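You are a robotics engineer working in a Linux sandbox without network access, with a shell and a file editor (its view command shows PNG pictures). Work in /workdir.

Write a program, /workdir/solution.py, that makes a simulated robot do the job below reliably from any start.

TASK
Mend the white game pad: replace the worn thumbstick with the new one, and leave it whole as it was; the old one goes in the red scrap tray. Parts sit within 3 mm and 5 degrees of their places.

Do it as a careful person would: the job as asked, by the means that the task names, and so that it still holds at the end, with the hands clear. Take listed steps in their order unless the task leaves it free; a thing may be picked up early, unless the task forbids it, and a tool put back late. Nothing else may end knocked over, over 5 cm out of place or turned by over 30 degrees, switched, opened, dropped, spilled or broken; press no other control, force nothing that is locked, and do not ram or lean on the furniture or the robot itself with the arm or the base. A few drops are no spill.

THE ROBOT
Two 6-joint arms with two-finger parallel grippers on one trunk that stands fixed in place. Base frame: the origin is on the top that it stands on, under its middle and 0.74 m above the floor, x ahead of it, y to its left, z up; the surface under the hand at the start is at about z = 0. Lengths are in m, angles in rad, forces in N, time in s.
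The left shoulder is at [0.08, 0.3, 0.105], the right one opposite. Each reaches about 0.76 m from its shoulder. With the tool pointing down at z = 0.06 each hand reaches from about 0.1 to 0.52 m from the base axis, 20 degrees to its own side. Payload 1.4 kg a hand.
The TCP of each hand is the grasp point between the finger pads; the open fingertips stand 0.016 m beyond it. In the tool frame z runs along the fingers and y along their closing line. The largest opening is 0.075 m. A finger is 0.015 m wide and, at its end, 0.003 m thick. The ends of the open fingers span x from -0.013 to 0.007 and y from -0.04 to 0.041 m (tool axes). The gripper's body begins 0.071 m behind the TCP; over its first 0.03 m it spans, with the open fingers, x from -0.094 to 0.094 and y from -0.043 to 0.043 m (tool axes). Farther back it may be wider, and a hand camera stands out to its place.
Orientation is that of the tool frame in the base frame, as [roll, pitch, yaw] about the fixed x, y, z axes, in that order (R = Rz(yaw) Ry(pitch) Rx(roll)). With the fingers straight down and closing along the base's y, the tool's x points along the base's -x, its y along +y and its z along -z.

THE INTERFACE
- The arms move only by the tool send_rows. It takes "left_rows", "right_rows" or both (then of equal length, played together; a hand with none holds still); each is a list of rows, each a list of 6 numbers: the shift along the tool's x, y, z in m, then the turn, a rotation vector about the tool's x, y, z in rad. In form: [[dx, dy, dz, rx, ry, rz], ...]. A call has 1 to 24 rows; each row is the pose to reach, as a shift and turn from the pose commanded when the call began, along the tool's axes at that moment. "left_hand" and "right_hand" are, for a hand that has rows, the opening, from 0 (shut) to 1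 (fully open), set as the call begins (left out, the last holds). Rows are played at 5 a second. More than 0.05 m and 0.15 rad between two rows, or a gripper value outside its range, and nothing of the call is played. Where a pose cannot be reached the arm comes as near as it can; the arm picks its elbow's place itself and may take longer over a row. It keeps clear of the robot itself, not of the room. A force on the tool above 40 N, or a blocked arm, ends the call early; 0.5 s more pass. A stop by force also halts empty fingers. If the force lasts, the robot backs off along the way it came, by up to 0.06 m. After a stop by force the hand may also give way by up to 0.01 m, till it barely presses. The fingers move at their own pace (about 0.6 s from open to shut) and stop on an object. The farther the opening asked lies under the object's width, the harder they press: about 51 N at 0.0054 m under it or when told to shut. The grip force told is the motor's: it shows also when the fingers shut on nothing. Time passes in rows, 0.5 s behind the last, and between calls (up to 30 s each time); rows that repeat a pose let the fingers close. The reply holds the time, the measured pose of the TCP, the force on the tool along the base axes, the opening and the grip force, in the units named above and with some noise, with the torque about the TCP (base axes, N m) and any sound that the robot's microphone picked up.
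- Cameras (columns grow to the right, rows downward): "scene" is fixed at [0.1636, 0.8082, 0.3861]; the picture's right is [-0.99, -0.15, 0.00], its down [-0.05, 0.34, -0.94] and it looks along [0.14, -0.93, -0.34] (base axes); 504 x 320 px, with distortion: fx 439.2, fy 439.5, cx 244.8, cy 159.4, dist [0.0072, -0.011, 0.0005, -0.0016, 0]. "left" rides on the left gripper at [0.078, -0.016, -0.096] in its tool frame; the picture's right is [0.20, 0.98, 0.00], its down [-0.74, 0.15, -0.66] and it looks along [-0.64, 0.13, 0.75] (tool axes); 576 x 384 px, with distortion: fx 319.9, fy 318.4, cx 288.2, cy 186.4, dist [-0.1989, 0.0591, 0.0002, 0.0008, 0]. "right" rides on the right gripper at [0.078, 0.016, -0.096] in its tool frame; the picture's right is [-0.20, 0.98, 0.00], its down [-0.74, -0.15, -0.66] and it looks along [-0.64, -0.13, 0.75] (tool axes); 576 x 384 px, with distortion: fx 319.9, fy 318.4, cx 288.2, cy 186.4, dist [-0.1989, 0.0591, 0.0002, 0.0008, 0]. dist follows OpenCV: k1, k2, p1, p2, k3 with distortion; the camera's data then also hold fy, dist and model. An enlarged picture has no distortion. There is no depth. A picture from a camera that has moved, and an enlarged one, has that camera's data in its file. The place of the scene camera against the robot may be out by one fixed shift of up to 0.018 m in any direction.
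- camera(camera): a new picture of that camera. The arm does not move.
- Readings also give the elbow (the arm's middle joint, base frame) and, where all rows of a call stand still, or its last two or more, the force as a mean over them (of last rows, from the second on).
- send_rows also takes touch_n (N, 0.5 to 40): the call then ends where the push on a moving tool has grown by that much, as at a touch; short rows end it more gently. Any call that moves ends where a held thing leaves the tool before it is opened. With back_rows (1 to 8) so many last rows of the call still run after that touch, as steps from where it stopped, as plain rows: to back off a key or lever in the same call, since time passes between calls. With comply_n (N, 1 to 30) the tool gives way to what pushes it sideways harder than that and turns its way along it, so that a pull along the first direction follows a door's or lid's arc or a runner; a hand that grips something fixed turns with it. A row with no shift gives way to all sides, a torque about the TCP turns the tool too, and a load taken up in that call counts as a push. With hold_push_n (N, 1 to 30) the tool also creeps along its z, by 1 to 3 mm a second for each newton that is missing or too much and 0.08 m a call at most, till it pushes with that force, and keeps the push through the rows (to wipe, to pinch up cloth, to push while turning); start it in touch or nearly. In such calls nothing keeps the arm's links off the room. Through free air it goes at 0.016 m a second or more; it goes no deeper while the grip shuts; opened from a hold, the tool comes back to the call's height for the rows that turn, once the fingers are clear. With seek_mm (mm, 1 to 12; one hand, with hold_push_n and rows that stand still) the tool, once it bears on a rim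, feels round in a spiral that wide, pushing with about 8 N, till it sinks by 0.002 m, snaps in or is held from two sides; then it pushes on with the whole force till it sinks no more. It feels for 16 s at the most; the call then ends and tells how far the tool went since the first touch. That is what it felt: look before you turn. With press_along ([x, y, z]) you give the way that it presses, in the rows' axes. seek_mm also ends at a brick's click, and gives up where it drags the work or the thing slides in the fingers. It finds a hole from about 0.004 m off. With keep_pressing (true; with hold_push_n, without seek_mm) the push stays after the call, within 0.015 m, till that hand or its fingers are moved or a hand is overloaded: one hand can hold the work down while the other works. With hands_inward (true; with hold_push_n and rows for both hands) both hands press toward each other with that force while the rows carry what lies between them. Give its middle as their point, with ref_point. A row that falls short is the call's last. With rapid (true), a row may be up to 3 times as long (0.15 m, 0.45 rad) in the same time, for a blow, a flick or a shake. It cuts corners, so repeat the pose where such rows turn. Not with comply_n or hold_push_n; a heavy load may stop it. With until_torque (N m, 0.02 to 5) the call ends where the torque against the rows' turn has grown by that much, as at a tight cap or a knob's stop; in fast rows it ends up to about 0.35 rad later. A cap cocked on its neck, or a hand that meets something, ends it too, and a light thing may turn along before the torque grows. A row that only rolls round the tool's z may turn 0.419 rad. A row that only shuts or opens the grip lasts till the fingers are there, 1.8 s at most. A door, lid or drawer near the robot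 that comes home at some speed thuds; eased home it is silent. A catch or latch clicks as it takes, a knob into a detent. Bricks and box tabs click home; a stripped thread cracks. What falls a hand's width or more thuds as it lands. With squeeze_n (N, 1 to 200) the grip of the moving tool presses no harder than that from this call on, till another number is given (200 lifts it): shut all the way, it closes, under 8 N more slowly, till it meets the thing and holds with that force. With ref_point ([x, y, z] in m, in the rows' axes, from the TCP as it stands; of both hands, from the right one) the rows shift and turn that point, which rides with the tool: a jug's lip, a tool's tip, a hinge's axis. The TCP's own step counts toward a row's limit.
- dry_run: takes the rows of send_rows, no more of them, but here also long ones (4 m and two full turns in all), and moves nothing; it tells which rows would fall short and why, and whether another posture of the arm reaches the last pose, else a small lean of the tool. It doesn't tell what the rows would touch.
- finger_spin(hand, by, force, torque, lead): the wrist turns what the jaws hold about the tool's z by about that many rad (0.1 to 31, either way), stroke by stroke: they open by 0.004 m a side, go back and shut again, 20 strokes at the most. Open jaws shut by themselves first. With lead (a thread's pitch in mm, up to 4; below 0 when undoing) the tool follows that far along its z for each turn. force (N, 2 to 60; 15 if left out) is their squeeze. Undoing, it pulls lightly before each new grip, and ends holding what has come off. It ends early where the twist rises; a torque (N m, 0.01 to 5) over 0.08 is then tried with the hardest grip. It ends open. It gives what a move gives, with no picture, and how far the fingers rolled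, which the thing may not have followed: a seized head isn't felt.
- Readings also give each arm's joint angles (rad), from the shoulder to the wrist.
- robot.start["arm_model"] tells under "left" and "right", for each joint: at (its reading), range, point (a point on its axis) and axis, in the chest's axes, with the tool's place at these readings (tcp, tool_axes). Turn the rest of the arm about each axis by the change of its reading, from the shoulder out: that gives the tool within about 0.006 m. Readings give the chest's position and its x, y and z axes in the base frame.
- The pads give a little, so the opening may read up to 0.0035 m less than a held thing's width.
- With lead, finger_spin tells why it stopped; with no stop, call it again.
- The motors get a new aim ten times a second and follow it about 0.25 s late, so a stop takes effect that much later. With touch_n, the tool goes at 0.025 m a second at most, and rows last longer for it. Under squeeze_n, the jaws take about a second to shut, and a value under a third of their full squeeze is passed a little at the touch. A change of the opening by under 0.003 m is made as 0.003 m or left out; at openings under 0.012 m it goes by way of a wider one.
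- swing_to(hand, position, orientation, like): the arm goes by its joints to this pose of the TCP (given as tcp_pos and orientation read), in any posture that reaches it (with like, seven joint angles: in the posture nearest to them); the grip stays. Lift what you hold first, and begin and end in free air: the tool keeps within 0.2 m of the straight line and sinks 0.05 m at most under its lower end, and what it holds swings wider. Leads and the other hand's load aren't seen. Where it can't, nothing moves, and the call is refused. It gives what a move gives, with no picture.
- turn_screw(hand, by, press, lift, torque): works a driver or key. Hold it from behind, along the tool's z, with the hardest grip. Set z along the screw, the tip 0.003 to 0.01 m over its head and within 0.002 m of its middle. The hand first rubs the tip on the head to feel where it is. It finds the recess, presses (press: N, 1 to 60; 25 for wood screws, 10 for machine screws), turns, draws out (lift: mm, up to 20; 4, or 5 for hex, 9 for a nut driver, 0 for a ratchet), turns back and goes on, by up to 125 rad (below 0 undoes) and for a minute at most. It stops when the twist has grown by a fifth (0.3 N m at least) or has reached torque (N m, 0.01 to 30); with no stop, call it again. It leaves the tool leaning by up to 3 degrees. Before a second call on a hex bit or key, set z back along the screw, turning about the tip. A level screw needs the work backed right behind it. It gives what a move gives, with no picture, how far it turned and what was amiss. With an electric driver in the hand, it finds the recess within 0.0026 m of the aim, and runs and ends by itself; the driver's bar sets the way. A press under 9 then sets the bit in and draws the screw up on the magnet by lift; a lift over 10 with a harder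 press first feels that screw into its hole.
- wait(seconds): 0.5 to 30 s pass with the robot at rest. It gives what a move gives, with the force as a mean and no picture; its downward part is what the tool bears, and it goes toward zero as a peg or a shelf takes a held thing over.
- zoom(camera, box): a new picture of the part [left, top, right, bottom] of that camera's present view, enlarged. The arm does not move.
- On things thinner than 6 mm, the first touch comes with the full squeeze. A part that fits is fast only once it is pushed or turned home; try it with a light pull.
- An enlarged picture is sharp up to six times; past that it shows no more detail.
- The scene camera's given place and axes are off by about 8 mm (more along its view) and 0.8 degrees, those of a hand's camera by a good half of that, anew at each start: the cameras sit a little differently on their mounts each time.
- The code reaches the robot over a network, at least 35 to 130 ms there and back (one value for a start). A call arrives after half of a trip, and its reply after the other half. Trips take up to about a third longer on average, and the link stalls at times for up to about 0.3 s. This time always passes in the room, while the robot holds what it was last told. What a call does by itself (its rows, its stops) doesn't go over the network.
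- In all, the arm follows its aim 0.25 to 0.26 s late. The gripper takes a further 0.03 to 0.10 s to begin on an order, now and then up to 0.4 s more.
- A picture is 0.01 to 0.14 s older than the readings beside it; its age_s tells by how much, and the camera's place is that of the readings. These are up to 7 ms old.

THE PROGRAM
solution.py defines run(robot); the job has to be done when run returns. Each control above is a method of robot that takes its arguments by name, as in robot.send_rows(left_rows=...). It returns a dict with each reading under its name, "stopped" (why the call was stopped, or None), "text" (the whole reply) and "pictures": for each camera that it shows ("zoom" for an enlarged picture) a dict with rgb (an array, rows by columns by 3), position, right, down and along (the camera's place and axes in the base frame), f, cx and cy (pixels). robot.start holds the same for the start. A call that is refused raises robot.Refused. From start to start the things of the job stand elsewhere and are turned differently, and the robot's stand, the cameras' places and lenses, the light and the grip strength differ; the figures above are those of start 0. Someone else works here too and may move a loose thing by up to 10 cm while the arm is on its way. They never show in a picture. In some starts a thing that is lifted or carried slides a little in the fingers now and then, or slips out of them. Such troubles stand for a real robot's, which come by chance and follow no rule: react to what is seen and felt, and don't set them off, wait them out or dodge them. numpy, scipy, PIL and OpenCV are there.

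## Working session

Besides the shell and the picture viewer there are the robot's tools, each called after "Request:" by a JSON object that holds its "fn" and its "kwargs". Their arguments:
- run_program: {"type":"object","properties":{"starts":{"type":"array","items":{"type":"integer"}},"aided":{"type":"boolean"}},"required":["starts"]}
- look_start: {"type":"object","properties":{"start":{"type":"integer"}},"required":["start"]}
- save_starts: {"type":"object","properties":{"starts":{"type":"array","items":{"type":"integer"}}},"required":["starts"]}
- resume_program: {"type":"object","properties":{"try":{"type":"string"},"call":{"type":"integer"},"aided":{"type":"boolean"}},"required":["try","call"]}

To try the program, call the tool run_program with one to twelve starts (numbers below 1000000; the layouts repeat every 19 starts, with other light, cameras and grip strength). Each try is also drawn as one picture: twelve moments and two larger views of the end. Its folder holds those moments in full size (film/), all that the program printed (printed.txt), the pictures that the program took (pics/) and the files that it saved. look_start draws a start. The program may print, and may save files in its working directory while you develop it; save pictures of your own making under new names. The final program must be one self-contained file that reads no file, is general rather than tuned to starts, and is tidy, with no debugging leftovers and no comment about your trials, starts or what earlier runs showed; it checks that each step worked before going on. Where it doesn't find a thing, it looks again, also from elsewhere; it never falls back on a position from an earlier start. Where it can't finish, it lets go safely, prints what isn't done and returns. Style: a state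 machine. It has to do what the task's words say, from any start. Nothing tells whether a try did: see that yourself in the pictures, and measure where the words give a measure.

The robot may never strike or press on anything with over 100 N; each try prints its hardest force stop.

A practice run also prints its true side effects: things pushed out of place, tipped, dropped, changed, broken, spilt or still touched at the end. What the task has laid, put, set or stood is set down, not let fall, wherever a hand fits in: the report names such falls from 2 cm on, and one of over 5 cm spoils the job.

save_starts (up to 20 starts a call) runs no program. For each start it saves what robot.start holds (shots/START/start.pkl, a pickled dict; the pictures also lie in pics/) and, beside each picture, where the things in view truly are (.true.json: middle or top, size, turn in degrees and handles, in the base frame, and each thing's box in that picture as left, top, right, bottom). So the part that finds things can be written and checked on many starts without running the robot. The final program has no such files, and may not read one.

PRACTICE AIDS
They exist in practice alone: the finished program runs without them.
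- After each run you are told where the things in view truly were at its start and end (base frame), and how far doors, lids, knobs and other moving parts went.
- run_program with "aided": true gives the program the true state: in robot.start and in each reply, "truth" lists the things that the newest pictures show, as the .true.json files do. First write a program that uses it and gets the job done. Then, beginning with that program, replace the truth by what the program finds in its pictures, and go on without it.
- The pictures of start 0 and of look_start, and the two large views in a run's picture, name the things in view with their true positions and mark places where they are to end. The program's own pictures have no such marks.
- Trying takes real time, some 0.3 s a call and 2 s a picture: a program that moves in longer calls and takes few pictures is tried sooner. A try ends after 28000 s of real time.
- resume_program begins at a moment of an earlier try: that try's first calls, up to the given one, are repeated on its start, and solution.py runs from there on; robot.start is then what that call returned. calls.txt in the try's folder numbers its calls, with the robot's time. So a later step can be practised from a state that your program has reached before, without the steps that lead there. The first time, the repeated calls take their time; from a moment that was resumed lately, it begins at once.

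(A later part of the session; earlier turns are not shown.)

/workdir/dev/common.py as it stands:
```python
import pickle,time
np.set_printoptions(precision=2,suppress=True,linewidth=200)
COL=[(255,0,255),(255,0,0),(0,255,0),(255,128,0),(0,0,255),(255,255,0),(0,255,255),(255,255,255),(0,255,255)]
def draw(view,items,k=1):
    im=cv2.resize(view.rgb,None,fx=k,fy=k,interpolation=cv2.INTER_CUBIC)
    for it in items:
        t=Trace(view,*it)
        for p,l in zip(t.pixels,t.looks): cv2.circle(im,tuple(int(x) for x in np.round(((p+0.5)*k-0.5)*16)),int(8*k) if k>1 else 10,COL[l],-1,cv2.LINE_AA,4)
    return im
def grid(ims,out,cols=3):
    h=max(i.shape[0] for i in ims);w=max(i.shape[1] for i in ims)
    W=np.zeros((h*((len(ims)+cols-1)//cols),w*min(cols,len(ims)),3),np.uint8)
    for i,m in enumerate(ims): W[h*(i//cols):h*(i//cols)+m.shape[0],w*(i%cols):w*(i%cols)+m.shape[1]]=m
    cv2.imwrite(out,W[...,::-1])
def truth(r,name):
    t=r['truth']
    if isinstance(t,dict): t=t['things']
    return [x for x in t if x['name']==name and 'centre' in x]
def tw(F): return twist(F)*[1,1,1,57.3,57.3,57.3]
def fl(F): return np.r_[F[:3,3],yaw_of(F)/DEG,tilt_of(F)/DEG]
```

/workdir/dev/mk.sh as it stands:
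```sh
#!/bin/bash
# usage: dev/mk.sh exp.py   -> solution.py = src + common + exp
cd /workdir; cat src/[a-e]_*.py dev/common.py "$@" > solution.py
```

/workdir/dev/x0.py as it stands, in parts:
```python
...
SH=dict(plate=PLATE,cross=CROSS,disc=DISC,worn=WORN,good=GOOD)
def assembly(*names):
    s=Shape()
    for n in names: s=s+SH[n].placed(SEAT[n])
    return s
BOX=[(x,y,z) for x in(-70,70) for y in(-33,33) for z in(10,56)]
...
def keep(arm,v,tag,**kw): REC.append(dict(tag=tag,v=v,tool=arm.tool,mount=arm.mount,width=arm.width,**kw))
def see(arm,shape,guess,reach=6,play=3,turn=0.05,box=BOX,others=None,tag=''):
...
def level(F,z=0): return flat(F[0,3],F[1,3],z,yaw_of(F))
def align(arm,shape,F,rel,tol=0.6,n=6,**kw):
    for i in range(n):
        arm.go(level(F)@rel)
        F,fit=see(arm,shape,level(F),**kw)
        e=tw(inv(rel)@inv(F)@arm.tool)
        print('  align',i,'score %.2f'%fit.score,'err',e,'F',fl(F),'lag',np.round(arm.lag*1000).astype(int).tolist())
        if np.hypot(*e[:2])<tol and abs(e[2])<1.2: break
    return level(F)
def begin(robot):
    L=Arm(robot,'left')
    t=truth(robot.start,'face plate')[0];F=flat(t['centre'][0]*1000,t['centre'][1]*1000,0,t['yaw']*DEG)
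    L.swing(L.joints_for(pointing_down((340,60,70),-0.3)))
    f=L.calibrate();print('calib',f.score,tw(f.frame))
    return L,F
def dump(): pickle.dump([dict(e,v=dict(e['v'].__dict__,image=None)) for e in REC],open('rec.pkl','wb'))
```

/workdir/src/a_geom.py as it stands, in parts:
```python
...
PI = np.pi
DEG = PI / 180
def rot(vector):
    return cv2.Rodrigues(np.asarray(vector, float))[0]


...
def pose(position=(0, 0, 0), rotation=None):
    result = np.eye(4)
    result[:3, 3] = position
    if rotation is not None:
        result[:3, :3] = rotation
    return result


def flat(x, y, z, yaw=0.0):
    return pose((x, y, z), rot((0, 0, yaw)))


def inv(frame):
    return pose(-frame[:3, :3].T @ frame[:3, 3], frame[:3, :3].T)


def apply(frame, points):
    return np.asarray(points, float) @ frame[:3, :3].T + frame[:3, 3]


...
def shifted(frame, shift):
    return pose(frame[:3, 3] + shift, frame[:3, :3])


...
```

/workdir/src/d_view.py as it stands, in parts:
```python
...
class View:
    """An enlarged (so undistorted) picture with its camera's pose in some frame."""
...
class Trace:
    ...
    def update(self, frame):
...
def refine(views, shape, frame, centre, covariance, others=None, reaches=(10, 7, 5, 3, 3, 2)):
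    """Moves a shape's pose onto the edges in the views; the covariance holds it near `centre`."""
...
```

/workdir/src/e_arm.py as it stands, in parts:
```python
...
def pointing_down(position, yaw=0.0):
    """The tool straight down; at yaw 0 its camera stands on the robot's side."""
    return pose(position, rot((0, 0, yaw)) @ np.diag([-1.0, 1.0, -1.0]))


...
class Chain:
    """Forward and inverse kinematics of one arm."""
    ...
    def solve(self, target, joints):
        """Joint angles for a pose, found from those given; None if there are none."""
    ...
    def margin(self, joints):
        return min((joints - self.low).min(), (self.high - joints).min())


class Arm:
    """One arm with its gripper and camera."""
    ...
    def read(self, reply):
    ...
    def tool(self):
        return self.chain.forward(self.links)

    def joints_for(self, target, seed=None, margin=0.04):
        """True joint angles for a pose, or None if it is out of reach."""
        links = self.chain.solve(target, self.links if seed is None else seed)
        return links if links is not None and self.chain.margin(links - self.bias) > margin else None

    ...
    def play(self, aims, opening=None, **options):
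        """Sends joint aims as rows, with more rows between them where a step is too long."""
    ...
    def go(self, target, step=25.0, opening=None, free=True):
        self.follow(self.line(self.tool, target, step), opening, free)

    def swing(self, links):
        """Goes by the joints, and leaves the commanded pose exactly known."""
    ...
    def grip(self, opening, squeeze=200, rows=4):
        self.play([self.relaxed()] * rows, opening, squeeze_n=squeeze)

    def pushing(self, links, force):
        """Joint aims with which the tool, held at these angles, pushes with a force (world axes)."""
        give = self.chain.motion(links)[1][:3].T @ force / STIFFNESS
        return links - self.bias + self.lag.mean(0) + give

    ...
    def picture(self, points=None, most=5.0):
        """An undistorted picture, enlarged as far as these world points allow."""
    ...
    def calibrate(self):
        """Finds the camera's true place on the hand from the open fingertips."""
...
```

```bash
cd /workdir && cat >> dev/x0.py <<'E'
def holding(tip,azimuth,tilt,roll):
    T=pointing_down((0,0,0),0);T=pose(rotation=rot((0,0,azimuth))@rot((0,-tilt,0)))@T@flat(0,0,0,roll)
    return shifted(T,np.array(tip)-T[:3,2]*16)
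def save(name,*arms,**kw):
    pickle.dump(([{k:v for k,v in a.__dict__.items() if k not in('robot','reply')} for a in arms],kw),open(name+'.pkl','wb'))
def load(robot,path):
    ds,kw=pickle.load(open(path,'rb'));arms=[]
    for d in ds:
        a=Arm.__new__(Arm);a.__dict__.update(d);a.robot=robot;a.reply=robot.start;arms.append(a)
    return arms,kw
WORK=flat(320,70,0,-35*DEG)
E
cat > dev/x3.py <<'E'
def run(robot):
  try:
    L,F=begin(robot);R=Arm(robot,'right')
    W=assembly('plate','cross','disc','worn','good')
    L.go(F@pointing_down((0,0,85)))
    F,fit=see(L,W,F,30,20,0.1);print(fit.score,fl(F),L.bias*1000)
    F=align(L,W,F,pointing_down((0,0,68)),tol=1.5)
    F=align(L,W,F,pointing_down((0,0,40)),tol=2)
    L.grip(0,40,6);print('w',L.width,L.reply['left_gripper_force'])
    rel=inv(F)@L.tool
    L.go(shifted(L.tool,(0,0,15)),free=False)
    L.go(shifted(WORK@rel,(0,0,15)),step=15,free=False)
    L.go(shifted(WORK@rel,(0,0,-1)),free=False)
    L.grip(75)
    L.go(WORK@pointing_down((0,0,85)))
    F,fit=see(L,W,WORK,15,10,0.1);print(fit.score,fl(F),L.bias*1000)
    L.go(WORK@pointing_down((-51,110,85)))
    R.swing(R.joints_for(pointing_down((330,-280,80),0.3)))
    f=R.calibrate();print('calib',f.score,tw(f.frame))
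    R.grip(0)
    H=lambda z:holding((0,-21,z),PI/2,35*DEG,-PI/2)
    R.go(shifted(R.tool,(0,0,20)));R.go(F@H(95))
    G,fit=see(R,W,level(F),35,20,0.1);print(fit.score,fl(G),R.bias*1000)
    G=align(R,W,G,H(60),tol=2)
    G=align(R,W,G,H(43),tol=1.5)
    save('s1',L,R,F=level(F),G=G)
    l0=R.joints_for(G@H(39.5));R.go(G@H(39.5),free=False)
    for f in(0,3,6,9,12,15):
        R.play([R.pushing(l0,np.array([0,0,-f]))]*3)
        v=R.picture(apply(G,BOX));keep(R,v,'press%d'%f)
        ft=refine([v],W,G,G,np.diag(np.array([5,5,5,.1,.1,.1])**2),reaches=(14,10,7,5,3,3,2))
        print(f,'F',R.force,R.reply['right_torque'],'dq',(R.aim-R.joints)*1000,'tip',apply(inv(ft.frame)@R.tool,(0,0,16)),'%.2f'%ft.score,tw(inv(H(40))@inv(ft.frame)@R.tool)[3:])
  finally: dump()
E
dev/mk.sh dev/x0.py dev/x3.py
```

```text
(no output)
```

Request:
{"fn": "run_program", "kwargs": {"starts": [2], "aided": true}}

```text
start 2: the program crashed; ended at 47 s after 37 calls; force stops 0; side effects: gamepad plate is still touched; picture: runs/015_start2/film.png
truly, at the start (base frame, m): game pad body middle [0.354, 0.169, 0.029], turned -81.0 degrees; thumbstick middle [0.225, -0.095, 0.027], turned -90.0 degrees; thumbstick middle [0.373, 0.146, 0.041], turned -81.0 degrees; stick bracket middle [0.374, 0.172, 0.029], turned -81.0 degrees; face plate middle [0.376, 0.172, 0.033], turned -81.0 degrees; direction cross middle [0.377, 0.224, 0.051], turned -81.0 degrees; button disc middle [0.393, 0.123, 0.052], turned -81.0 degrees; worn thumbstick middle [0.365, 0.197, 0.041], turned -81.0 degrees; red scrap tray middle [0.305, -0.19, 0.019], turned -90.0 degrees; beige work mat middle [0.305, 0.065, 0.003], turned -90.0 degrees; white usb plug middle [0.386, 0.55,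 0.006], turned -180.0 degrees; white usb plug middle [0.424, 0.55, 0.006], turned 180.0 degrees; black video plug middle [0.349, 0.55, 0.006], turned 180.0 degrees; blue usb plug middle [0.461, 0.55, 0.006], turned -180.0 degrees; blue usb plug middle [0.499, 0.55, 0.006], turned 180.0 degrees; game pad leaflet middle [0.619, -0.033, 0.133], turned -83.0 degrees
truly, at the end (base frame, m): game pad body middle [0.299, 0.046, 0.029], turned -34.0 degrees; thumbstick middle [0.225, -0.095, 0.027], turned -90.0 degrees; thumbstick middle [0.33, 0.044, 0.041], turned -34.0 degrees; stick bracket middle [0.311, 0.062, 0.029], turned -34.0 degrees; face plate middle [0.312, 0.064, 0.033], turned -34.0 degrees; direction cross middle [0.275, 0.1, 0.051], turned -34.0 degrees; button disc middle [0.359, 0.043, 0.052], turned -34.0 degrees; worn thumbstick middle [0.287, 0.073, 0.041], turned -34.0 degrees; beige work mat middle [0.305, 0.065, 0.003], turned -90.0 degrees; red scrap tray middle [0.305, -0.19, 0.019], turned -90.0 degrees; game pad leaflet middle [0.619, -0.033, 0.133], turned -83.0 degrees; black video plug middle [0.349, 0.55, 0.006], turned 180.0 degrees; white usb plug middle [0.386, 0.55, 0.006], turned -180.0 degrees; yellow network plug middle [0.274, 0.548, 0.007], turned 180.0 degrees; white usb plug middle [0.424, 0.55, 0.006], turned 180.0 degrees; yellow network plug middle [0.236, 0.548, 0.007], turned -180.0 degrees
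.76   4.54]
  align 0 score 0.71 err [-0.32  0.1   2.49  0.1   0.49 -0.21] F [382.92 178.53  -0.   -81.86   0.01] lag [[-6, -29, -18, -21, -16, -15], [7, 22, 17, 21, 14, 13]]
  align 1 score 0.71 err [-0.33 -1.62  1.85  0.44  0.02 -0.07] F [382.58 178.62   0.   -81.88   0.  ] lag [[-6, -30, -18, -21, -14, -16], [7, 22, 14, 21, 14, 13]]
  align 2 score 0.71 err [-0.27 -1.03  1.56  0.23 -0.1   0.17] F [382.83 178.55  -0.03 -81.9    0.02] lag [[-6, -30, -22, -21, -14, -14], [7, 22, 14, 21, 17, 13]]
  align 3 score 0.72 err [-0.34  1.02 -0.16 -0.2  -0.04  0.14] F [382.64 178.5   -0.   -81.91   0.  ] lag [[-6, -30, -21, -21, -14, -14], [7, 22, 14, 23, 17, 15]]
  align 0 score 0.69 err [ 0.78 -1.3   0.94  0.39  0.11 -0.17] F [382.19 178.77   0.   -81.89   0.01] lag [[-6, -30, -21, -21, -13, -14], [7, 23, 12, 23, 17, 14]]
w 57.2 40.4
0.7141781667281074 [318.74  71.7   -0.   -34.99   0.01] [11.77  1.77 -9.11 -8.45 79.81  5.76]
calib 0.8918649400722056 [-2.03  0.44  2.65 -0.02  0.    0.02]
0.7386249128294815 [309.68  65.08  -0.08 -33.69   0.04] [ -9.64   9.62   0.86  24.19  19.09 -11.59]
  align 0 score 0.74 err [ 0.48  1.59  0.3  -0.26  0.34 -0.23] F [309.69  65.08  -0.   -33.65   0.01] lag [[-7, -27, -19, -22, -19, -16], [5, 25, 17, 19, 15, 13]]
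  align 0 score 0.74 err [ 2.61  0.49  1.21 -0.35 -0.26  0.15] F [309.81  64.93  -0.   -33.91   0.01] lag [[-4, -27, -19, -24, -16, -16], [5, 23, 19, 19, 15, 13]]
  align 1 score 0.75 err [ 1.99 -0.63 -0.22  0.22 -0.25  0.33] F [309.25  65.37   0.01 -33.83   0.02] lag [[-4, -26, -19, -23, -16, -16], [8, 23, 19, 19, 19, 14]]
  align 2 score 0.73 err [ 0.24  1.27  0.59 -0.05 -0.01 -0.07] F [309.33  65.7    0.   -33.97   0.  ] lag [[-4, -26, -21, -23, -16, -16], [7, 22, 19, 22, 18, 13]]
Traceback (most recent call last):
  File "solution.py", line 824, in run
    save('s1',L,R,F=level(F),G=G)
    ~~~~^^^^^^^^^^^^^^^^^^^^^^^^^
  File "solution.py", line 792, in save
    pickle.dump(([{k:v for k,v in a.__dict__.items() if k not in('robot','reply')} for a in arms],kw),open(name+'.pkl','wb'))
    ~~~~~~~~~~~^^^^^^^^^^^^^^^^^^^^^^^^^^^^^^^^^^^^^^^^^^^^^^^^^^^^^^^^^^^^^^^^^^^^^^^^^^^^^^^^^^^^^^^^^^^^^^^^^^^^^^^^^^^^^^
_pickle.PicklingError: Can't pickle <class '<run_path>.Chain'>: import of module '<run_path>' failed
```

```bash
cd /workdir && python3 - <<'E'
s=open('dev/x0.py').read()
a=s.index('def save(');b=s.index('WORK=')
s=s[:a]+'''class Counted:
    def __init__(s,r): s.r=r;s.n=0;s.start=r.start;s.Refused=r.Refused
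    def __getattr__(s,k):
        f=getattr(s.r,k)
        def g(**kw):
            s.n+=1;return f(**kw)
        return g
def save(name,*arms,**kw):
    print('SAVE',name,'call',arms[0].robot.n)
    pickle.dump(([{k:(v.__dict__ if k=='chain' else v) for k,v in a.__dict__.items() if k not in('robot','reply')} for a in arms],kw,arms[0].robot.n),open(name+'.pkl','wb'))
def load(robot,path):
    ds,kw,robot.n=pickle.load(open('/workdir/runs/'+path+'.pkl','rb'));arms=[]
    for d in ds:
        a=Arm.__new__(Arm);a.__dict__.update(d);a.robot=robot;a.reply=robot.start;arms.append(a)
        a.chain=Chain.__new__(Chain);a.chain.__dict__.update(d['chain'])
    return arms,kw
def run(robot):
    try: main(Counted(robot))
    finally: dump()
'''+s[b:]
open('dev/x0.py','w').write(s)
s=open('dev/x3.py').read().replace('def run(robot):\n  try:','def main(robot):').replace('  finally: dump()\n','').replace('H(43)','H(45)')
open('dev/x3.py','w').write(s)
E
dev/mk.sh dev/x0.py dev/x3.py
```

```text
(no output)
```

Request:
{"fn": "run_program", "kwargs": {"starts": [2], "aided": true}}

```text
start 2: the program ran to its end; ended at 56 s after 50 calls; force stops 0; side effects: gamepad plate is still touched; picture: runs/016_start2/film.png
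truly, at the start (base frame, m): game pad body middle [0.354, 0.169, 0.029], turned -81.0 degrees; thumbstick middle [0.225, -0.095, 0.027], turned -90.0 degrees; thumbstick middle [0.373, 0.146, 0.041], turned -81.0 degrees; stick bracket middle [0.374, 0.172, 0.029], turned -81.0 degrees; face plate middle [0.376, 0.172, 0.033], turned -81.0 degrees; direction cross middle [0.377, 0.224, 0.051], turned -81.0 degrees; button disc middle [0.393, 0.123, 0.052], turned -81.0 degrees; worn thumbstick middle [0.365, 0.197, 0.041], turned -81.0 degrees; red scrap tray middle [0.305, -0.19, 0.019], turned -90.0 degrees; beige work mat middle [0.305, 0.065, 0.003], turned -90.0 degrees; white usb plug middle [0.386, 0.55, 0.006], turned -180.0 degrees; white usb plug middle [0.424, 0.55, 0.006], turned 180.0 degrees; black video plug middle [0.349, 0.55, 0.006], turned 180.0 degrees; blue usb plug middle [0.461, 0.55, 0.006], turned -180.0 degrees; blue usb plug middle [0.499, 0.55, 0.006], turned 180.0 degrees; game pad leaflet middle [0.619, -0.033, 0.133], turned -83.0 degrees
truly, at the end (base frame, m): game pad body middle [0.299, 0.048, 0.029], turned -34.0 degrees; thumbstick middle [0.225, -0.095, 0.027], turned -90.0 degrees; thumbstick middle [0.33, 0.046, 0.041], turned -34.0 degrees; stick bracket middle [0.31, 0.064, 0.029], turned -34.0 degrees; face plate middle [0.312, 0.067, 0.033], turned -34.0 degrees; direction cross middle [0.275, 0.103, 0.051], turned -34.0 degrees; button disc middle [0.359, 0.045, 0.052], turned -34.0 degrees; worn thumbstick middle [0.287, 0.075, 0.041], turned -34.0 degrees; beige work mat middle [0.305, 0.065, 0.003], turned -90.0 degrees; red scrap tray middle [0.305, -0.19, 0.019], turned -90.0 degrees; game pad leaflet middle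 [0.619, -0.033, 0.133], turned -83.0 degrees; black video plug middle [0.349, 0.55, 0.006], turned 180.0 degrees; white usb plug middle [0.386, 0.55, 0.006], turned -180.0 degrees; white usb plug middle [0.424, 0.55, 0.006], turned 180.0 degrees; yellow network plug middle [0.236, 0.548, 0.007], turned -180.0 degrees; blue usb plug middle [0.461, 0.55, 0.006], turned -180.0 degrees
 0.01] lag [[-6, -29, -18, -22, -16, -14], [7, 23, 17, 21, 14, 13]]
  align 1 score 0.71 err [ 0.22 -1.54  2.66  0.6   0.06 -0.02] F [382.63 178.57  -0.   -81.86   0.01] lag [[-6, -31, -18, -22, -13, -14], [7, 23, 14, 21, 14, 13]]
  align 2 score 0.71 err [-0.38 -0.09  0.21 -0.12 -0.19 -0.03] F [382.82 178.59  -0.01 -81.84   0.  ] lag [[-6, -30, -21, -22, -13, -14], [7, 23, 14, 21, 15, 13]]
  align 0 score 0.69 err [ 0.39  0.2   1.59  0.31  0.39 -0.08] F [382.54 179.17   0.   -81.88   0.  ] lag [[-6, -30, -21, -23, -13, -14], [7, 21, 15, 21, 14, 13]]
  align 1 score 0.70 err [ 0.29  0.35  0.94 -0.2   0.04 -0.03] F [382.51 178.56  -0.01 -81.92   0.  ] lag [[-4, -30, -21, -19, -16, -14], [7, 21, 13, 21, 14, 13]]
w 57.2 39.8
0.7347920051505373 [319.8   71.26  -0.03 -34.79   0.01] [ 12.25   3.76  -8.81 -19.63  74.59   5.29]
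calib 0.8732333628043342 [-2.04  0.44  2.66 -0.02  0.    0.02]
0.7429484263197564 [308.27  64.28  -0.09 -33.53   0.05] [-12.69   5.65  -2.51  42.01  16.98 -11.32]
  align 0 score 0.76 err [ 0.    2.1   0.09 -0.4   0.06 -0.09] F [308.34  64.37  -0.   -33.55   0.01] lag [[-6, -27, -20, -22, -18, -16], [5, 25, 18, 20, 15, 13]]
  align 1 score 0.76 err [-0.64  0.37  0.21  0.04  0.15 -0.1 ] F [308.58  64.23   0.01 -33.55   0.  ] lag [[-6, -27, -22, -20, -12, -16], [5, 25, 18, 20, 15, 13]]
  align 0 score 0.76 err [ 1.62  3.01  1.12 -0.56 -0.14 -0.14] F [308.19  64.8    0.01 -33.63   0.02] lag [[-5, -27, -22, -23, -12, -14], [5, 23, 18, 20, 15, 13]]
  align 1 score 0.77 err [ 0.   -0.02 -0.05  0.11 -0.28 -0.1 ] F [308.44  64.53  -0.   -33.8    0.01] lag [[-5, -27, -24, -21, -12, -14], [6, 23, 18, 20, 16, 13]]
SAVE s1 call 37
0 F [-1.  -0.3 -0.2] [0.05, -0.01, -0.01] dq [ 2.47 -0.58 -0.18  7.59  0.47  3.62] tip [  0.59 -18.9   42.38] 0.77 [ 0.75 -0.28 -0.04]
3 F [0.1 0.9 2.8] [0.04, -0.04, -0.04] dq [  1.64  12.32  12.71  47.36 -10.79  10.78] tip [  0.59 -18.89  42.32] 0.77 [ 0.74 -0.28 -0.04]
6 F [-0.1  0.9  4.6] [0.01, -0.08, -0.01] dq [  0.8   26.63  24.53  85.93 -20.98  15.89] tip [  0.56 -18.97  42.16] 0.77 [ 0.7  -0.25 -0.04]
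9 F [1.  0.7 8.1] [-0.02, -0.05, -0.05] dq [  0.71  40.38  36.03 125.18 -32.44  24.22] tip [  0.59 -19.    42.07] 0.77 [ 0.68 -0.26 -0.02]
12 F [-0.8 -0.7  9.6] [0.06, -0.08, -0.02] dq [ -1.34  53.13  49.84 158.16 -43.74  30.16] tip [  0.57 -19.    42.01] 0.77 [ 0.67 -0.28 -0.01]
15 F [ 2.   0.9 12.8] [0.01, -0.02, -0.06] dq [ -2.4   66.68  63.04 195.98 -55.01  37.16] tip [  0.58 -18.98  41.86] 0.76 [ 0.65 -0.26 -0.03]
```

```bash
cd /workdir && cat >> dev/x0.py <<'E'
WIDE=np.diag(np.array([5,5,5,.1,.1,.1])**2)
def hold(R,T,f):
    l0=R.joints_for(T);R.go(T,free=False)
    R.play([R.pushing(l0,np.array([0,0,-k])) for k in np.linspace(2,f,5)]+[R.pushing(l0,np.array([0,0,-f]))]);print('hold',R.force)
def pull(L,W2,F,tag,fs=(2,4,6,8,10,12,14,16,18,20)):
    T=L.tool;l0=L.links
    for f in fs:
        L.play([L.pushing(l0,np.array([0,0,f]))]*2)
        d=tw(inv(T)@L.tool)
        print(f,'tool',d,'F',L.force,'w',L.width,[x for x in L.reply['text'].split('\n') if 'sound' in x or 'hear' in x])
        if d[2]<-4: break
    v=L.picture(apply(F,BOX));keep(L,v,tag)
    f=refine([v],W2,F,F,WIDE,reaches=(14,10,7,5,3,3,2));print('pad %.2f'%f.score,tw(inv(F)@f.frame))
E
cat > dev/x4.py <<'E'
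def main(robot):
    (L,R),k=load(robot,'016_start2/s1');F,G=k['F'],k['G']
    H=lambda z:holding((0,-21,z),PI/2,35*DEG,-PI/2)
    hold(R,G@H(41.5),20)
    W=assembly('plate','cross','disc','worn','good')
    L.grip(36)
    F=align(L,W,F,pointing_down((-51,8.7,72)),tol=1.5)
    F=align(L,W,F,pointing_down((-51,8.7,57.5)),tol=1)
    keep(R,R.picture(),'right')
    L.grip(0,40,6);print('w',L.width,L.reply['left_gripper_force'])
    save('s2',L,R,F=F,G=G)
    pull(L,assembly('plate','disc','worn','good'),F,'pull')
    L.go(F@pointing_down((-51,8.7,80)),free=False)
    keep(L,L.picture(apply(F,BOX)),'up')
    keep(L,L.picture(apply(F,[(-70,-10,40),(-30,30,40),(-51,9,75)])),'up')
    keep(R,R.picture(apply(G,[(-70,-10,40),(-30,30,40),(-51,9,85)])),'up')
    save('s3',L,R,F=F,G=G)
E
cat > dev/rec.py <<'E'
# usage: rec.py run cols idx... : montage of recorded views
import sys,pickle,cv2,numpy as np
R=pickle.load(open(f'/workdir/runs/{sys.argv[1]}/rec.pkl','rb'));cols=int(sys.argv[2])
idx=[int(a) for a in sys.argv[3:]] or range(len(R));ims=[]
for i in idx:
    m=R[i]['v']['rgb'][...,::-1].copy();cv2.putText(m,f"{i%len(R)} {R[i]['tag']}",(4,16),0,0.55,(0,0,255),2);ims.append(m)
while len(ims)%cols: ims.append(ims[0]*0)
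cv2.imwrite('/workdir/dev/m.png',np.vstack([np.hstack(ims[i:i+cols]) for i in range(0,len(ims),cols)]))
E
dev/mk.sh dev/x0.py dev/x4.py
```

```text
(no output)
```

Request:
{"fn": "resume_program", "kwargs": {"try": "016_start2", "call": 37}}

```text
start 2: the program crashed; ended at 51 s after 2 calls; force stops 0; side effects: gamepad plate is still touched; picture: runs/017_start2/film.png
truly, at the start (base frame, m): game pad body middle [0.354, 0.169, 0.029], turned -81.0 degrees; thumbstick middle [0.225, -0.095, 0.027], turned -90.0 degrees; thumbstick middle [0.373, 0.146, 0.041], turned -81.0 degrees; stick bracket middle [0.374, 0.172, 0.029], turned -81.0 degrees; face plate middle [0.376, 0.172, 0.033], turned -81.0 degrees; direction cross middle [0.377, 0.224, 0.051], turned -81.0 degrees; button disc middle [0.393, 0.123, 0.052], turned -81.0 degrees; worn thumbstick middle [0.365, 0.197, 0.041], turned -81.0 degrees; red scrap tray middle [0.305, -0.19, 0.019], turned -90.0 degrees; beige work mat middle [0.305, 0.065, 0.003], turned -90.0 degrees; white usb plug middle [0.386, 0.55, 0.006], turned -180.0 degrees; white usb plug middle [0.424, 0.55, 0.006], turned 180.0 degrees; black video plug middle [0.349, 0.55, 0.006], turned 180.0 degrees; blue usb plug middle [0.461, 0.55, 0.006], turned -180.0 degrees; blue usb plug middle [0.499, 0.55, 0.006], turned 180.0 degrees; game pad leaflet middle [0.619, -0.033, 0.133], turned -83.0 degrees
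truly, at the end (base frame, m): game pad body middle [0.299, 0.048, 0.029], turned -34.0 degrees; thumbstick middle [0.225, -0.095, 0.027], turned -90.0 degrees; thumbstick middle [0.33, 0.046, 0.041], turned -34.0 degrees; stick bracket middle [0.31, 0.064, 0.029], turned -34.0 degrees; face plate middle [0.312, 0.067, 0.033], turned -34.0 degrees; direction cross middle [0.275, 0.103, 0.051], turned -34.0 degrees; button disc middle [0.359, 0.046, 0.052], turned -34.0 degrees; worn thumbstick middle [0.287, 0.075, 0.041], turned -34.0 degrees; beige work mat middle [0.305, 0.065, 0.003], turned -90.0 degrees; red scrap tray middle [0.305, -0.19, 0.019], turned -90.0 degrees; game pad leaflet middle [0.619, -0.033, 0.133], turned -83.0 degrees; black video plug middle [0.349, 0.55, 0.006], turned 180.0 degrees; white usb plug middle [0.386, 0.55, 0.006], turned -180.0 degrees; white usb plug middle [0.424, 0.55, 0.006], turned 180.0 degrees; yellow network plug middle [0.236, 0.548, 0.007], turned -180.0 degrees; blue usb plug middle [0.461, 0.55, 0.006], turned -180.0 degrees
Traceback (most recent call last):
  File "solution.py", line 808, in run
    try: main(Counted(robot))
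         ~~~~^^^^^^^^^^^^^^^^
  File "solution.py", line 827, in main
    hold(R,G@H(41.5),20)
    ~~~~^^^^^^^^^^^^^^^^
  File "solution.py", line 814, in hold
    R.play([R.pushing(l0,np.array([0,0,-k])) for k in np.linspace(2,f,5)]+[R.pushing(l0,np.array([0,0,-f]))]);print('hold',R.force)
    ~~~~~~^^^^^^^^^^^^^^^^^^^^^^^^^^^^^^^^^^^^^^^^^^^^^^^^^^^^^^^^^^^^^^^^^^^^^^^^^^^^^^^^^^^^^^^^^^^^^^^^^^^
  File "solution.py", line 614, in play
    raise Trouble(f"the {self.side} arm was stopped: {self.reply['stopped']}")
<run_path>.Trouble: the right arm was stopped: stopped in row 6 (right hand): the arm was blocked (hand on something outside); the commanded pose is now the measured one
```

```bash
cd /workdir && sed -i 's/hold(R,G@H(41.5),20)/hold(R,G@H(41.5),15)/' dev/x4.py && dev/mk.sh dev/x0.py dev/x4.py
```

```text
(no output)
```

Request:
{"fn": "resume_program", "kwargs": {"try": "016_start2", "call": 37}}

```text
start 2: the program ran to its end; ended at 76 s after 33 calls; force stops 0; side effects: gamepad plate is still touched; gamepad cross is still touched; picture: runs/018_start2/film.png
truly, at the start (base frame, m): game pad body middle [0.354, 0.169, 0.029], turned -81.0 degrees; thumbstick middle [0.225, -0.095, 0.027], turned -90.0 degrees; thumbstick middle [0.373, 0.146, 0.041], turned -81.0 degrees; stick bracket middle [0.374, 0.172, 0.029], turned -81.0 degrees; face plate middle [0.376, 0.172, 0.033], turned -81.0 degrees; direction cross middle [0.377, 0.224, 0.051], turned -81.0 degrees; button disc middle [0.393, 0.123, 0.052], turned -81.0 degrees; worn thumbstick middle [0.365, 0.197, 0.041], turned -81.0 degrees; red scrap tray middle [0.305, -0.19, 0.019], turned -90.0 degrees; beige work mat middle [0.305, 0.065, 0.003], turned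 -90.0 degrees; white usb plug middle [0.386, 0.55, 0.006], turned -180.0 degrees; white usb plug middle [0.424, 0.55, 0.006], turned 180.0 degrees; black video plug middle [0.349, 0.55, 0.006], turned 180.0 degrees; blue usb plug middle [0.461, 0.55, 0.006], turned -180.0 degrees; blue usb plug middle [0.499, 0.55, 0.006], turned 180.0 degrees; game pad leaflet middle [0.619, -0.033, 0.133], turned -83.0 degrees
truly, at the end (base frame, m): game pad body middle [0.299, 0.048, 0.029], turned -34.0 degrees; thumbstick middle [0.225, -0.095, 0.027], turned -90.0 degrees; thumbstick middle [0.33, 0.046, 0.041], turned -34.0 degrees; stick bracket middle [0.311, 0.064, 0.029], turned -35.0 degrees; face plate middle [0.312, 0.067, 0.033], turned -34.0 degrees; direction cross middle [0.276, 0.102, 0.073], turned -34.0 degrees; button disc middle [0.359, 0.045, 0.052], turned -34.0 degrees; worn thumbstick middle [0.287, 0.075, 0.041], turned -34.0 degrees; beige work mat middle [0.305, 0.065, 0.003], turned -90.0 degrees; red scrap tray middle [0.305, -0.19, 0.019], turned -90.0 degrees; game pad leaflet middle [0.619, -0.033, 0.133], turned -83.0 degrees
hold [ 0.1  1.5 10. ]
  align 0 score 0.75 err [ 1.9   1.08  0.13 -0.03  1.13 -0.01] F [319.22  71.66  -0.01 -34.73   0.02] lag [[-6, -32, -19, -21, -14, -13], [7, 21, 14, 21, 14, 15]]
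  align 1 score 0.75 err [ 0.46  0.02 -1.2  -0.05  0.24 -0.18] F [319.25  71.64  -0.01 -34.76   0.01] lag [[-6, -33, -19, -25, -14, -13], [7, 21, 17, 21, 14, 13]]
  align 2 score 0.74 err [ 0.12  0.06 -1.66  0.04 -0.13 -0.17] F [318.95  71.3   -0.   -34.87   0.01] lag [[-6, -31, -19, -27, -14, -13], [7, 21, 17, 21, 14, 13]]
  align 3 score 0.75 err [ 0.41  0.13  0.65 -0.05 -0.16  0.  ] F [318.95  71.46   0.01 -34.9    0.01] lag [[-6, -31, -19, -24, -14, -13], [7, 24, 14, 21, 14, 13]]
  align 0 score 0.73 err [ 1.66  0.36 -0.38  0.09  0.41  0.02] F [319.2   71.43  -0.   -34.78   0.  ] lag [[-6, -31, -19, -27, -13, -13], [7, 23, 15, 21, 14, 13]]
  align 1 score 0.73 err [ 1.6   0.37 -0.32  0.03  0.39  0.05] F [319.18  71.53  -0.01 -34.73   0.  ] lag [[-6, -31, -19, -31, -13, -13], [7, 23, 15, 21, 14, 13]]
  align 2 score 0.74 err [ 1.37  0.15 -0.37 -0.02  0.36 -0.13] F [319.21  71.37  -0.01 -34.66   0.  ] lag [[-6, -31, -19, -35, -13, -13], [7, 23, 15, 21, 14, 11]]
  align 3 score 0.73 err [ 1.    0.07 -0.37 -0.01  0.24 -0.11] F [319.2   71.3   -0.   -34.69   0.  ] lag [[-6, -31, -19, -38, -13, -13], [7, 23, 15, 21, 14, 11]]
  align 4 score 0.73 err [ 0.62  0.18 -0.42  0.12  0.14  0.07] F [319.51  71.55  -0.   -34.65   0.  ] lag [[-6, -31, -19, -41, -13, -11], [7, 23, 15, 21, 14, 11]]
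w 22.1 38.3
SAVE s2 call 60
2 tool [-0.23  0.91 -0.02  0.17 -0.03 -0.23] F [-0.2  1.3 -0.6] w 22.1 []
4 tool [ 0.28  0.4   0.09  0.03  0.01 -0.1 ] F [-0.3  0.8 -2.3] w 22.1 []
6 tool [ 0.12 -0.23 -1.58  0.03  0.01 -0.06] F [-0.1  1.3 -3.8] w 22.1 []
8 tool [ 0.03 -0.09 -1.82  0.02 -0.01 -0.07] F [ 1.1 -0.6 -2.5] w 22.1 []
10 tool [ 0.4   0.23 -4.04  0.08  0.11 -0.1 ] F [ 1.2  0.1 -4.3] w 22.1 []
pad 0.85 [-2.39 -0.74  1.25  0.36  1.18  0.22]
SAVE s3 call 70
```

```bash
cd /workdir && python3 dev/rec.py 018_start2 3 3 8 9 -3 -2 -1
```

```text
(no output)
```

View /workdir/dev/m.png

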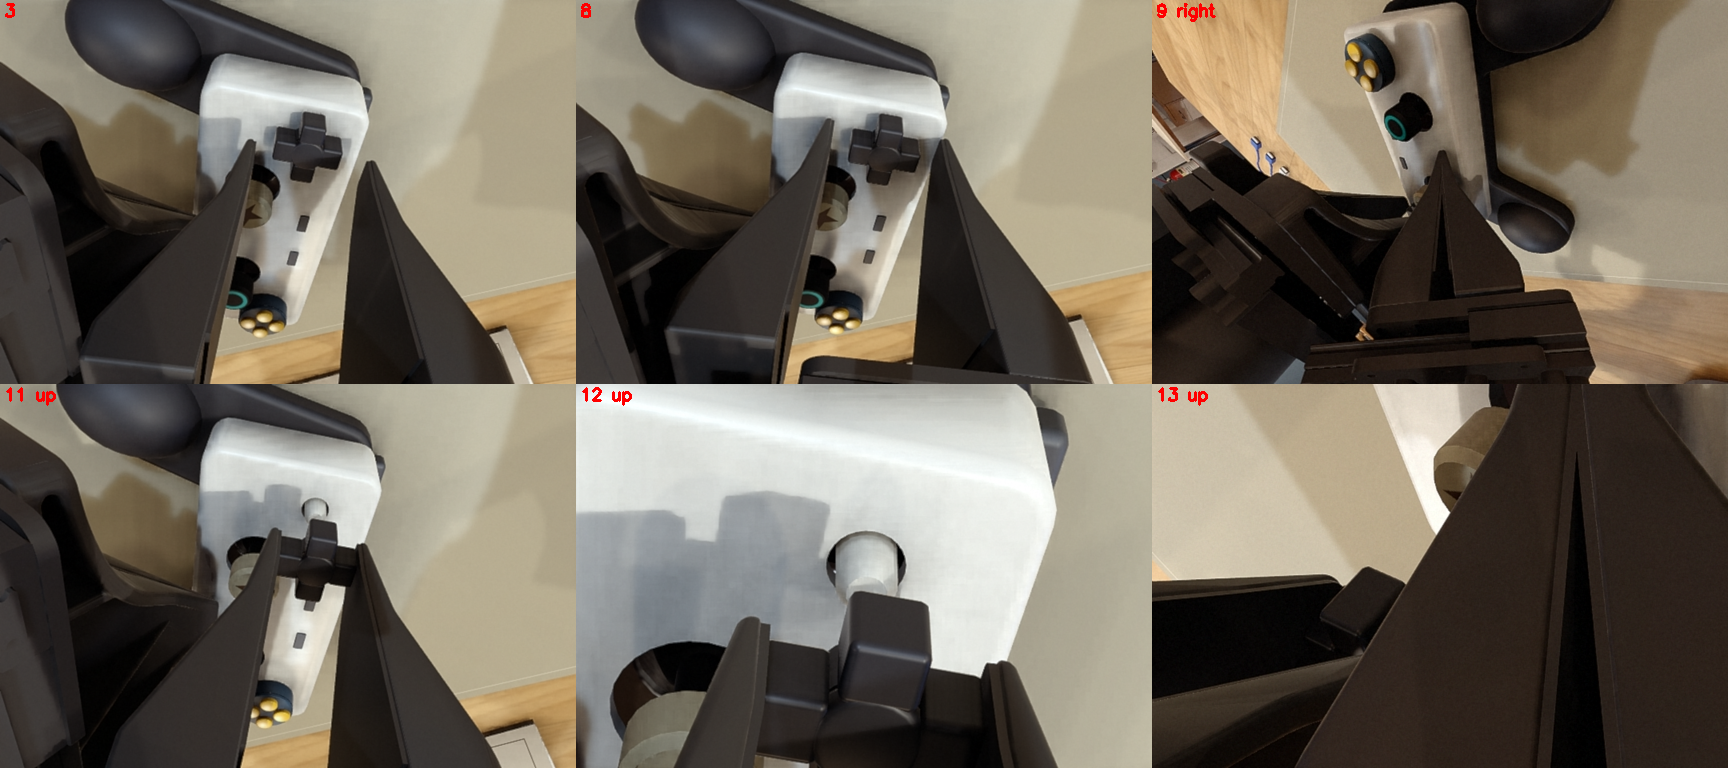

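```bash
cd /workdir && cat >> dev/x0.py <<'E'
SPOT=dict(plate=flat(365,195,0,-35*DEG),bracket=flat(375,290,0,-35*DEG),cross=flat(250,185,0,-35*DEG),disc=flat(245,235,0,-35*DEG),cap=flat(270,285,0,-35*DEG))
def park(L,name,rel,opening,high=95):
    T=SPOT[name]@rel
    L.go(pose((*L.tool[:2,3],high),L.tool[:3,:3]),free=False)
    L.go(pose((*T[:2,3],high),T[:3,:3]),free=False)
    L.go(shifted(T,(0,0,10)),free=False)
    L.go(shifted(T,(0,0,-8)),step=6,free=False);print('park',name,tw(inv(T)@L.tool),L.force)
    L.grip(opening)
    L.go(shifted(T,(0,0,35)))
    if name in SH:
        F,fit=see(L,SH[name],SPOT[name],10,3,0.05,box=SH[name].edges[::7,:3],tag=name);print(name,fit.score,fl(F))
    else: keep(L,L.picture(apply(SPOT[name],[(x,y,z) for x in(-50,50) for y in(-30,30) for z in(0,20)])),name)
    L.go(pose((*T[:2,3],high),T[:3,:3]))
H=lambda z,x=0,y=-21:holding((x,y,z),PI/2,35*DEG,-PI/2)
def unhold(R,G,z=41.5,x=0,y=-21):
    l0=R.links
    R.play([R.pushing(l0,np.array([0,0,-k])) for k in (10,5,2,0)])
    R.go(G@H(z+25,x,y-10),free=False);R.go(G@H(100,x,y-110))
E
cat > dev/x5.py <<'E'
def main(robot):
    (L,R),k=load(robot,'018_start2/s3');F,G=k['F'],k['G']
    L.lag[0,3]=-0.023
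    park(L,'cross',pointing_down((0,0,17.5)),36)
    W=assembly('plate','disc','worn','good')
    F=align(L,W,F,pointing_down((51,8.7,85)),tol=2.5)
    F=align(L,W,F,pointing_down((51,8.7,57.5)),tol=1)
    keep(R,R.picture(),'right')
    L.grip(0,40,6);print('w',L.width,L.reply['left_gripper_force'])
    pull(L,assembly('plate','worn','good'),F,'pull',fs=range(3,20))
    L.go(F@pointing_down((51,8.7,80)),free=False)
    keep(L,L.picture(apply(F,[(70,-10,40),(30,30,40),(51,9,75)])),'up')
    park(L,'disc',pointing_down((0,0,17.5)),75)
    unhold(R,G)
    W=assembly('plate','worn','good')
    F=align(L,W,F,pointing_down((0,0,85)),tol=2.5)
    F=align(L,W,F,pointing_down((0,0,40)),tol=1.5)
    L.grip(0,30,6);print('w',L.width,L.reply['left_gripper_force'])
    save('s4',L,R,F=F,G=G)
    T=L.tool
    for dz in (4,10,20,35,50):
        L.go(shifted(T,(0,0,dz)),step=6,free=False);print(dz,tw(inv(T)@L.tool),L.force)
        keep(L,L.picture(apply(F,BOX+[(-90,-85,0)])),'plate%d'%dz)
    keep(R,R.picture(apply(G,BOX+[(0,0,100)])),'right')
    save('s5',L,R,F=F,G=G)
E
dev/mk.sh dev/x0.py dev/x5.py
```

```text
(no output)
```

Request:
{"fn": "resume_program", "kwargs": {"try": "018_start2", "call": 70}}

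```text
start 2: the program crashed; ended at 113 s after 34 calls; force stops 0; side effects: gamepad plate is still touched; gamepad keys is still touched; picture: runs/019_start2/film.png
truly, at the start (base frame, m): game pad body middle [0.354, 0.169, 0.029], turned -81.0 degrees; thumbstick middle [0.225, -0.095, 0.027], turned -90.0 degrees; thumbstick middle [0.373, 0.146, 0.041], turned -81.0 degrees; stick bracket middle [0.374, 0.172, 0.029], turned -81.0 degrees; face plate middle [0.376, 0.172, 0.033], turned -81.0 degrees; direction cross middle [0.377, 0.224, 0.051], turned -81.0 degrees; button disc middle [0.393, 0.123, 0.052], turned -81.0 degrees; worn thumbstick middle [0.365, 0.197, 0.041], turned -81.0 degrees; red scrap tray middle [0.305, -0.19, 0.019], turned -90.0 degrees; beige work mat middle [0.305, 0.065, 0.003], turned -90.0 degrees; white usb plug middle [0.386, 0.55, 0.006], turned -180.0 degrees; white usb plug middle [0.424, 0.55, 0.006], turned 180.0 degrees; black video plug middle [0.349, 0.55, 0.006], turned 180.0 degrees; blue usb plug middle [0.461, 0.55, 0.006], turned -180.0 degrees; blue usb plug middle [0.499, 0.55, 0.006], turned 180.0 degrees; game pad leaflet middle [0.619, -0.033, 0.133], turned -83.0 degrees
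truly, at the end (base frame, m): game pad body middle [0.299, 0.048, 0.029], turned -34.0 degrees; thumbstick middle [0.225, -0.095, 0.027], turned -90.0 degrees; thumbstick middle [0.33, 0.045, 0.041], turned -34.0 degrees; stick bracket middle [0.311, 0.064, 0.029], turned -35.0 degrees; face plate middle [0.312, 0.066, 0.033], turned -34.0 degrees; direction cross middle [0.242, 0.182, 0.011], turned -34.0 degrees; button disc middle [0.359, 0.045, 0.073], turned -34.0 degrees; worn thumbstick middle [0.287, 0.075, 0.041], turned -34.0 degrees; beige work mat middle [0.305, 0.065, 0.003], turned -90.0 degrees; red scrap tray middle [0.305, -0.19, 0.019], turned -90.0 degrees; game pad leaflet middle [0.619, -0.033, 0.133], turned -83.0 degrees
 1 score 0.66 err [-3.18  0.05 -1.46 -0.01 -0.77 -0.14] F [320.5   70.74  -0.01 -34.63   0.01] lag [[-6, -24, -26, -22, -13, -11], [5, 29, 14, 27, 14, 16]]
  align 2 score 0.62 err [ 1.39  0.53 -0.18 -0.1   0.46 -0.17] F [320.36  70.82   0.01 -34.65   0.  ] lag [[-6, -24, -26, -22, -13, -13], [5, 29, 15, 23, 14, 16]]
  align 3 score 0.62 err [ 1.79  0.61  0.18 -0.02  0.49 -0.06] F [320.51  70.65   0.   -34.6    0.  ] lag [[-6, -26, -26, -27, -13, -13], [5, 29, 15, 23, 14, 16]]
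  align 4 score 0.62 err [ 1.17  0.51  0.23  0.03  0.27 -0.01] F [320.42  70.59  -0.02 -34.57   0.01] lag [[-6, -26, -17, -28, -13, -13], [5, 29, 15, 23, 14, 16]]
  align 5 score 0.63 err [ 0.05  0.3   0.13 -0.02  0.04 -0.06] F [320.53  70.59   0.01 -34.67   0.  ] lag [[-6, -26, -17, -28, -13, -13], [5, 29, 15, 23, 14, 16]]
w 22.700000000000003 37.9
3 tool [ 0.41  0.06  0.26 -0.01  0.16 -0.03] F [-1.8  1.4 -2.8] w 22.700000000000003 []
4 tool [ 0.24  0.4   0.24 -0.01  0.17 -0.05] F [ 0.6 -0.9 -2.1] w 22.700000000000003 []
5 tool [ 0.58  0.76 -0.23 -0.02  0.17 -0.07] F [-0.7  0.1 -4.7] w 22.700000000000003 []
6 tool [ 0.39  0.6  -1.34 -0.02  0.18 -0.06] F [-0.8  0.8 -3.2] w 22.700000000000003 ['heard: pop']
7 tool [ 0.02  1.47 -1.57  0.11  0.04 -0.19] F [ 2.2 -1.3 -1.9] w 22.700000000000003 []
8 tool [ 0.29  0.92 -1.74  0.11  0.15 -0.1 ] F [ 0.2 -0.2 -2.1] w 22.700000000000003 []
9 tool [ 1.04  1.89 -4.64  0.1   0.3  -0.21] F [-0.5  0.7 -3.6] w 22.700000000000003 []
pad 0.59 [ 0.22  1.48 -0.3   0.08 -0.48 -0.15]
Traceback (most recent call last):
  File "solution.py", line 808, in run
    try: main(Counted(robot))
         ~~~~^^^^^^^^^^^^^^^^
  File "solution.py", line 854, in main
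    park(L,'disc',pointing_down((0,0,17.5)),75)
    ~~~~^^^^^^^^^^^^^^^^^^^^^^^^^^^^^^^^^^^^^^^
  File "solution.py", line 827, in park
    L.go(pose((*L.tool[:2,3],high),L.tool[:3,:3]),free=False)
    ~~~~^^^^^^^^^^^^^^^^^^^^^^^^^^^^^^^^^^^^^^^^^^^^^^^^^^^^^
  File "solution.py", line 651, in go
    self.follow(self.line(self.tool, target, step), opening, free)
                ~~~~~~~~~^^^^^^^^^^^^^^^^^^^^^^^^^
  File "solution.py", line 646, in line
    raise Trouble(f"the {self.side} arm cannot reach {np.round(target[:3, 3])}")
<run_path>.Trouble: the left arm cannot reach [367.  49.  95.]
```

```bash
cd /workdir && sed -i 's/def park(L,name,rel,opening,high=95)/def park(L,name,rel,opening,high=82)/' dev/x0.py && dev/mk.sh dev/x0.py dev/x5.py && cat > dev/lib2.py <<'E'
import pickle,json,sys,time,glob,os
for f in sorted(glob.glob('/workdir/src/[a-e]_*.py'))+['/workdir/dev/common.py']: exec(open(f).read())
def start(n): return pickle.load(open(f'/workdir/shots/{n}/start.pkl','rb'))
def chain(side,n=0):
    s=start(n);return Chain(s['arm_model'][side],s['chest position'])
def recs(run):
    R=pickle.load(open(f'/workdir/runs/{run}/rec.pkl','rb'))
    for e in R:
        v=View.__new__(View);v.__dict__.update(e['v']);v.image=cv2.GaussianBlur(v.rgb.astype(np.float32),(0,0),0.8);e['v']=v
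    return R
E
cat > dev/t12.py <<'E'
exec(open('dev/lib2.py').read())
C=chain('left')
for r in range(150,480,30):
    out=[]
    for dy,tilt in((0,0),(90,0),(0,10),(0,20)):
        q=C.rest;zm=None
        for z in range(20,260,5):
            q2=C.solve(pose((60+r,300,z),rot((0,-tilt*DEG,0)))@pointing_down((0,0,0),dy*DEG),q)
            if q2 is None or C.margin(q2)<0.06: break
            q=q2;zm=z
        out.append(zm)
    print(r,out)
E
python3 dev/t12.py
```

```text
150 [145, 130, 170, 205]
180 [155, 145, 185, 220]
210 [155, 150, 190, 230]
240 [155, 155, 195, 235]
270 [155, 155, 195, 240]
300 [145, 155, 190, 240]
330 [135, 150, 185, 235]
360 [120, 140, 175, 230]
390 [100, 125, 160, 215]
420 [70, 110, 140, 200]
450 [30, 85, 110, 180]
```

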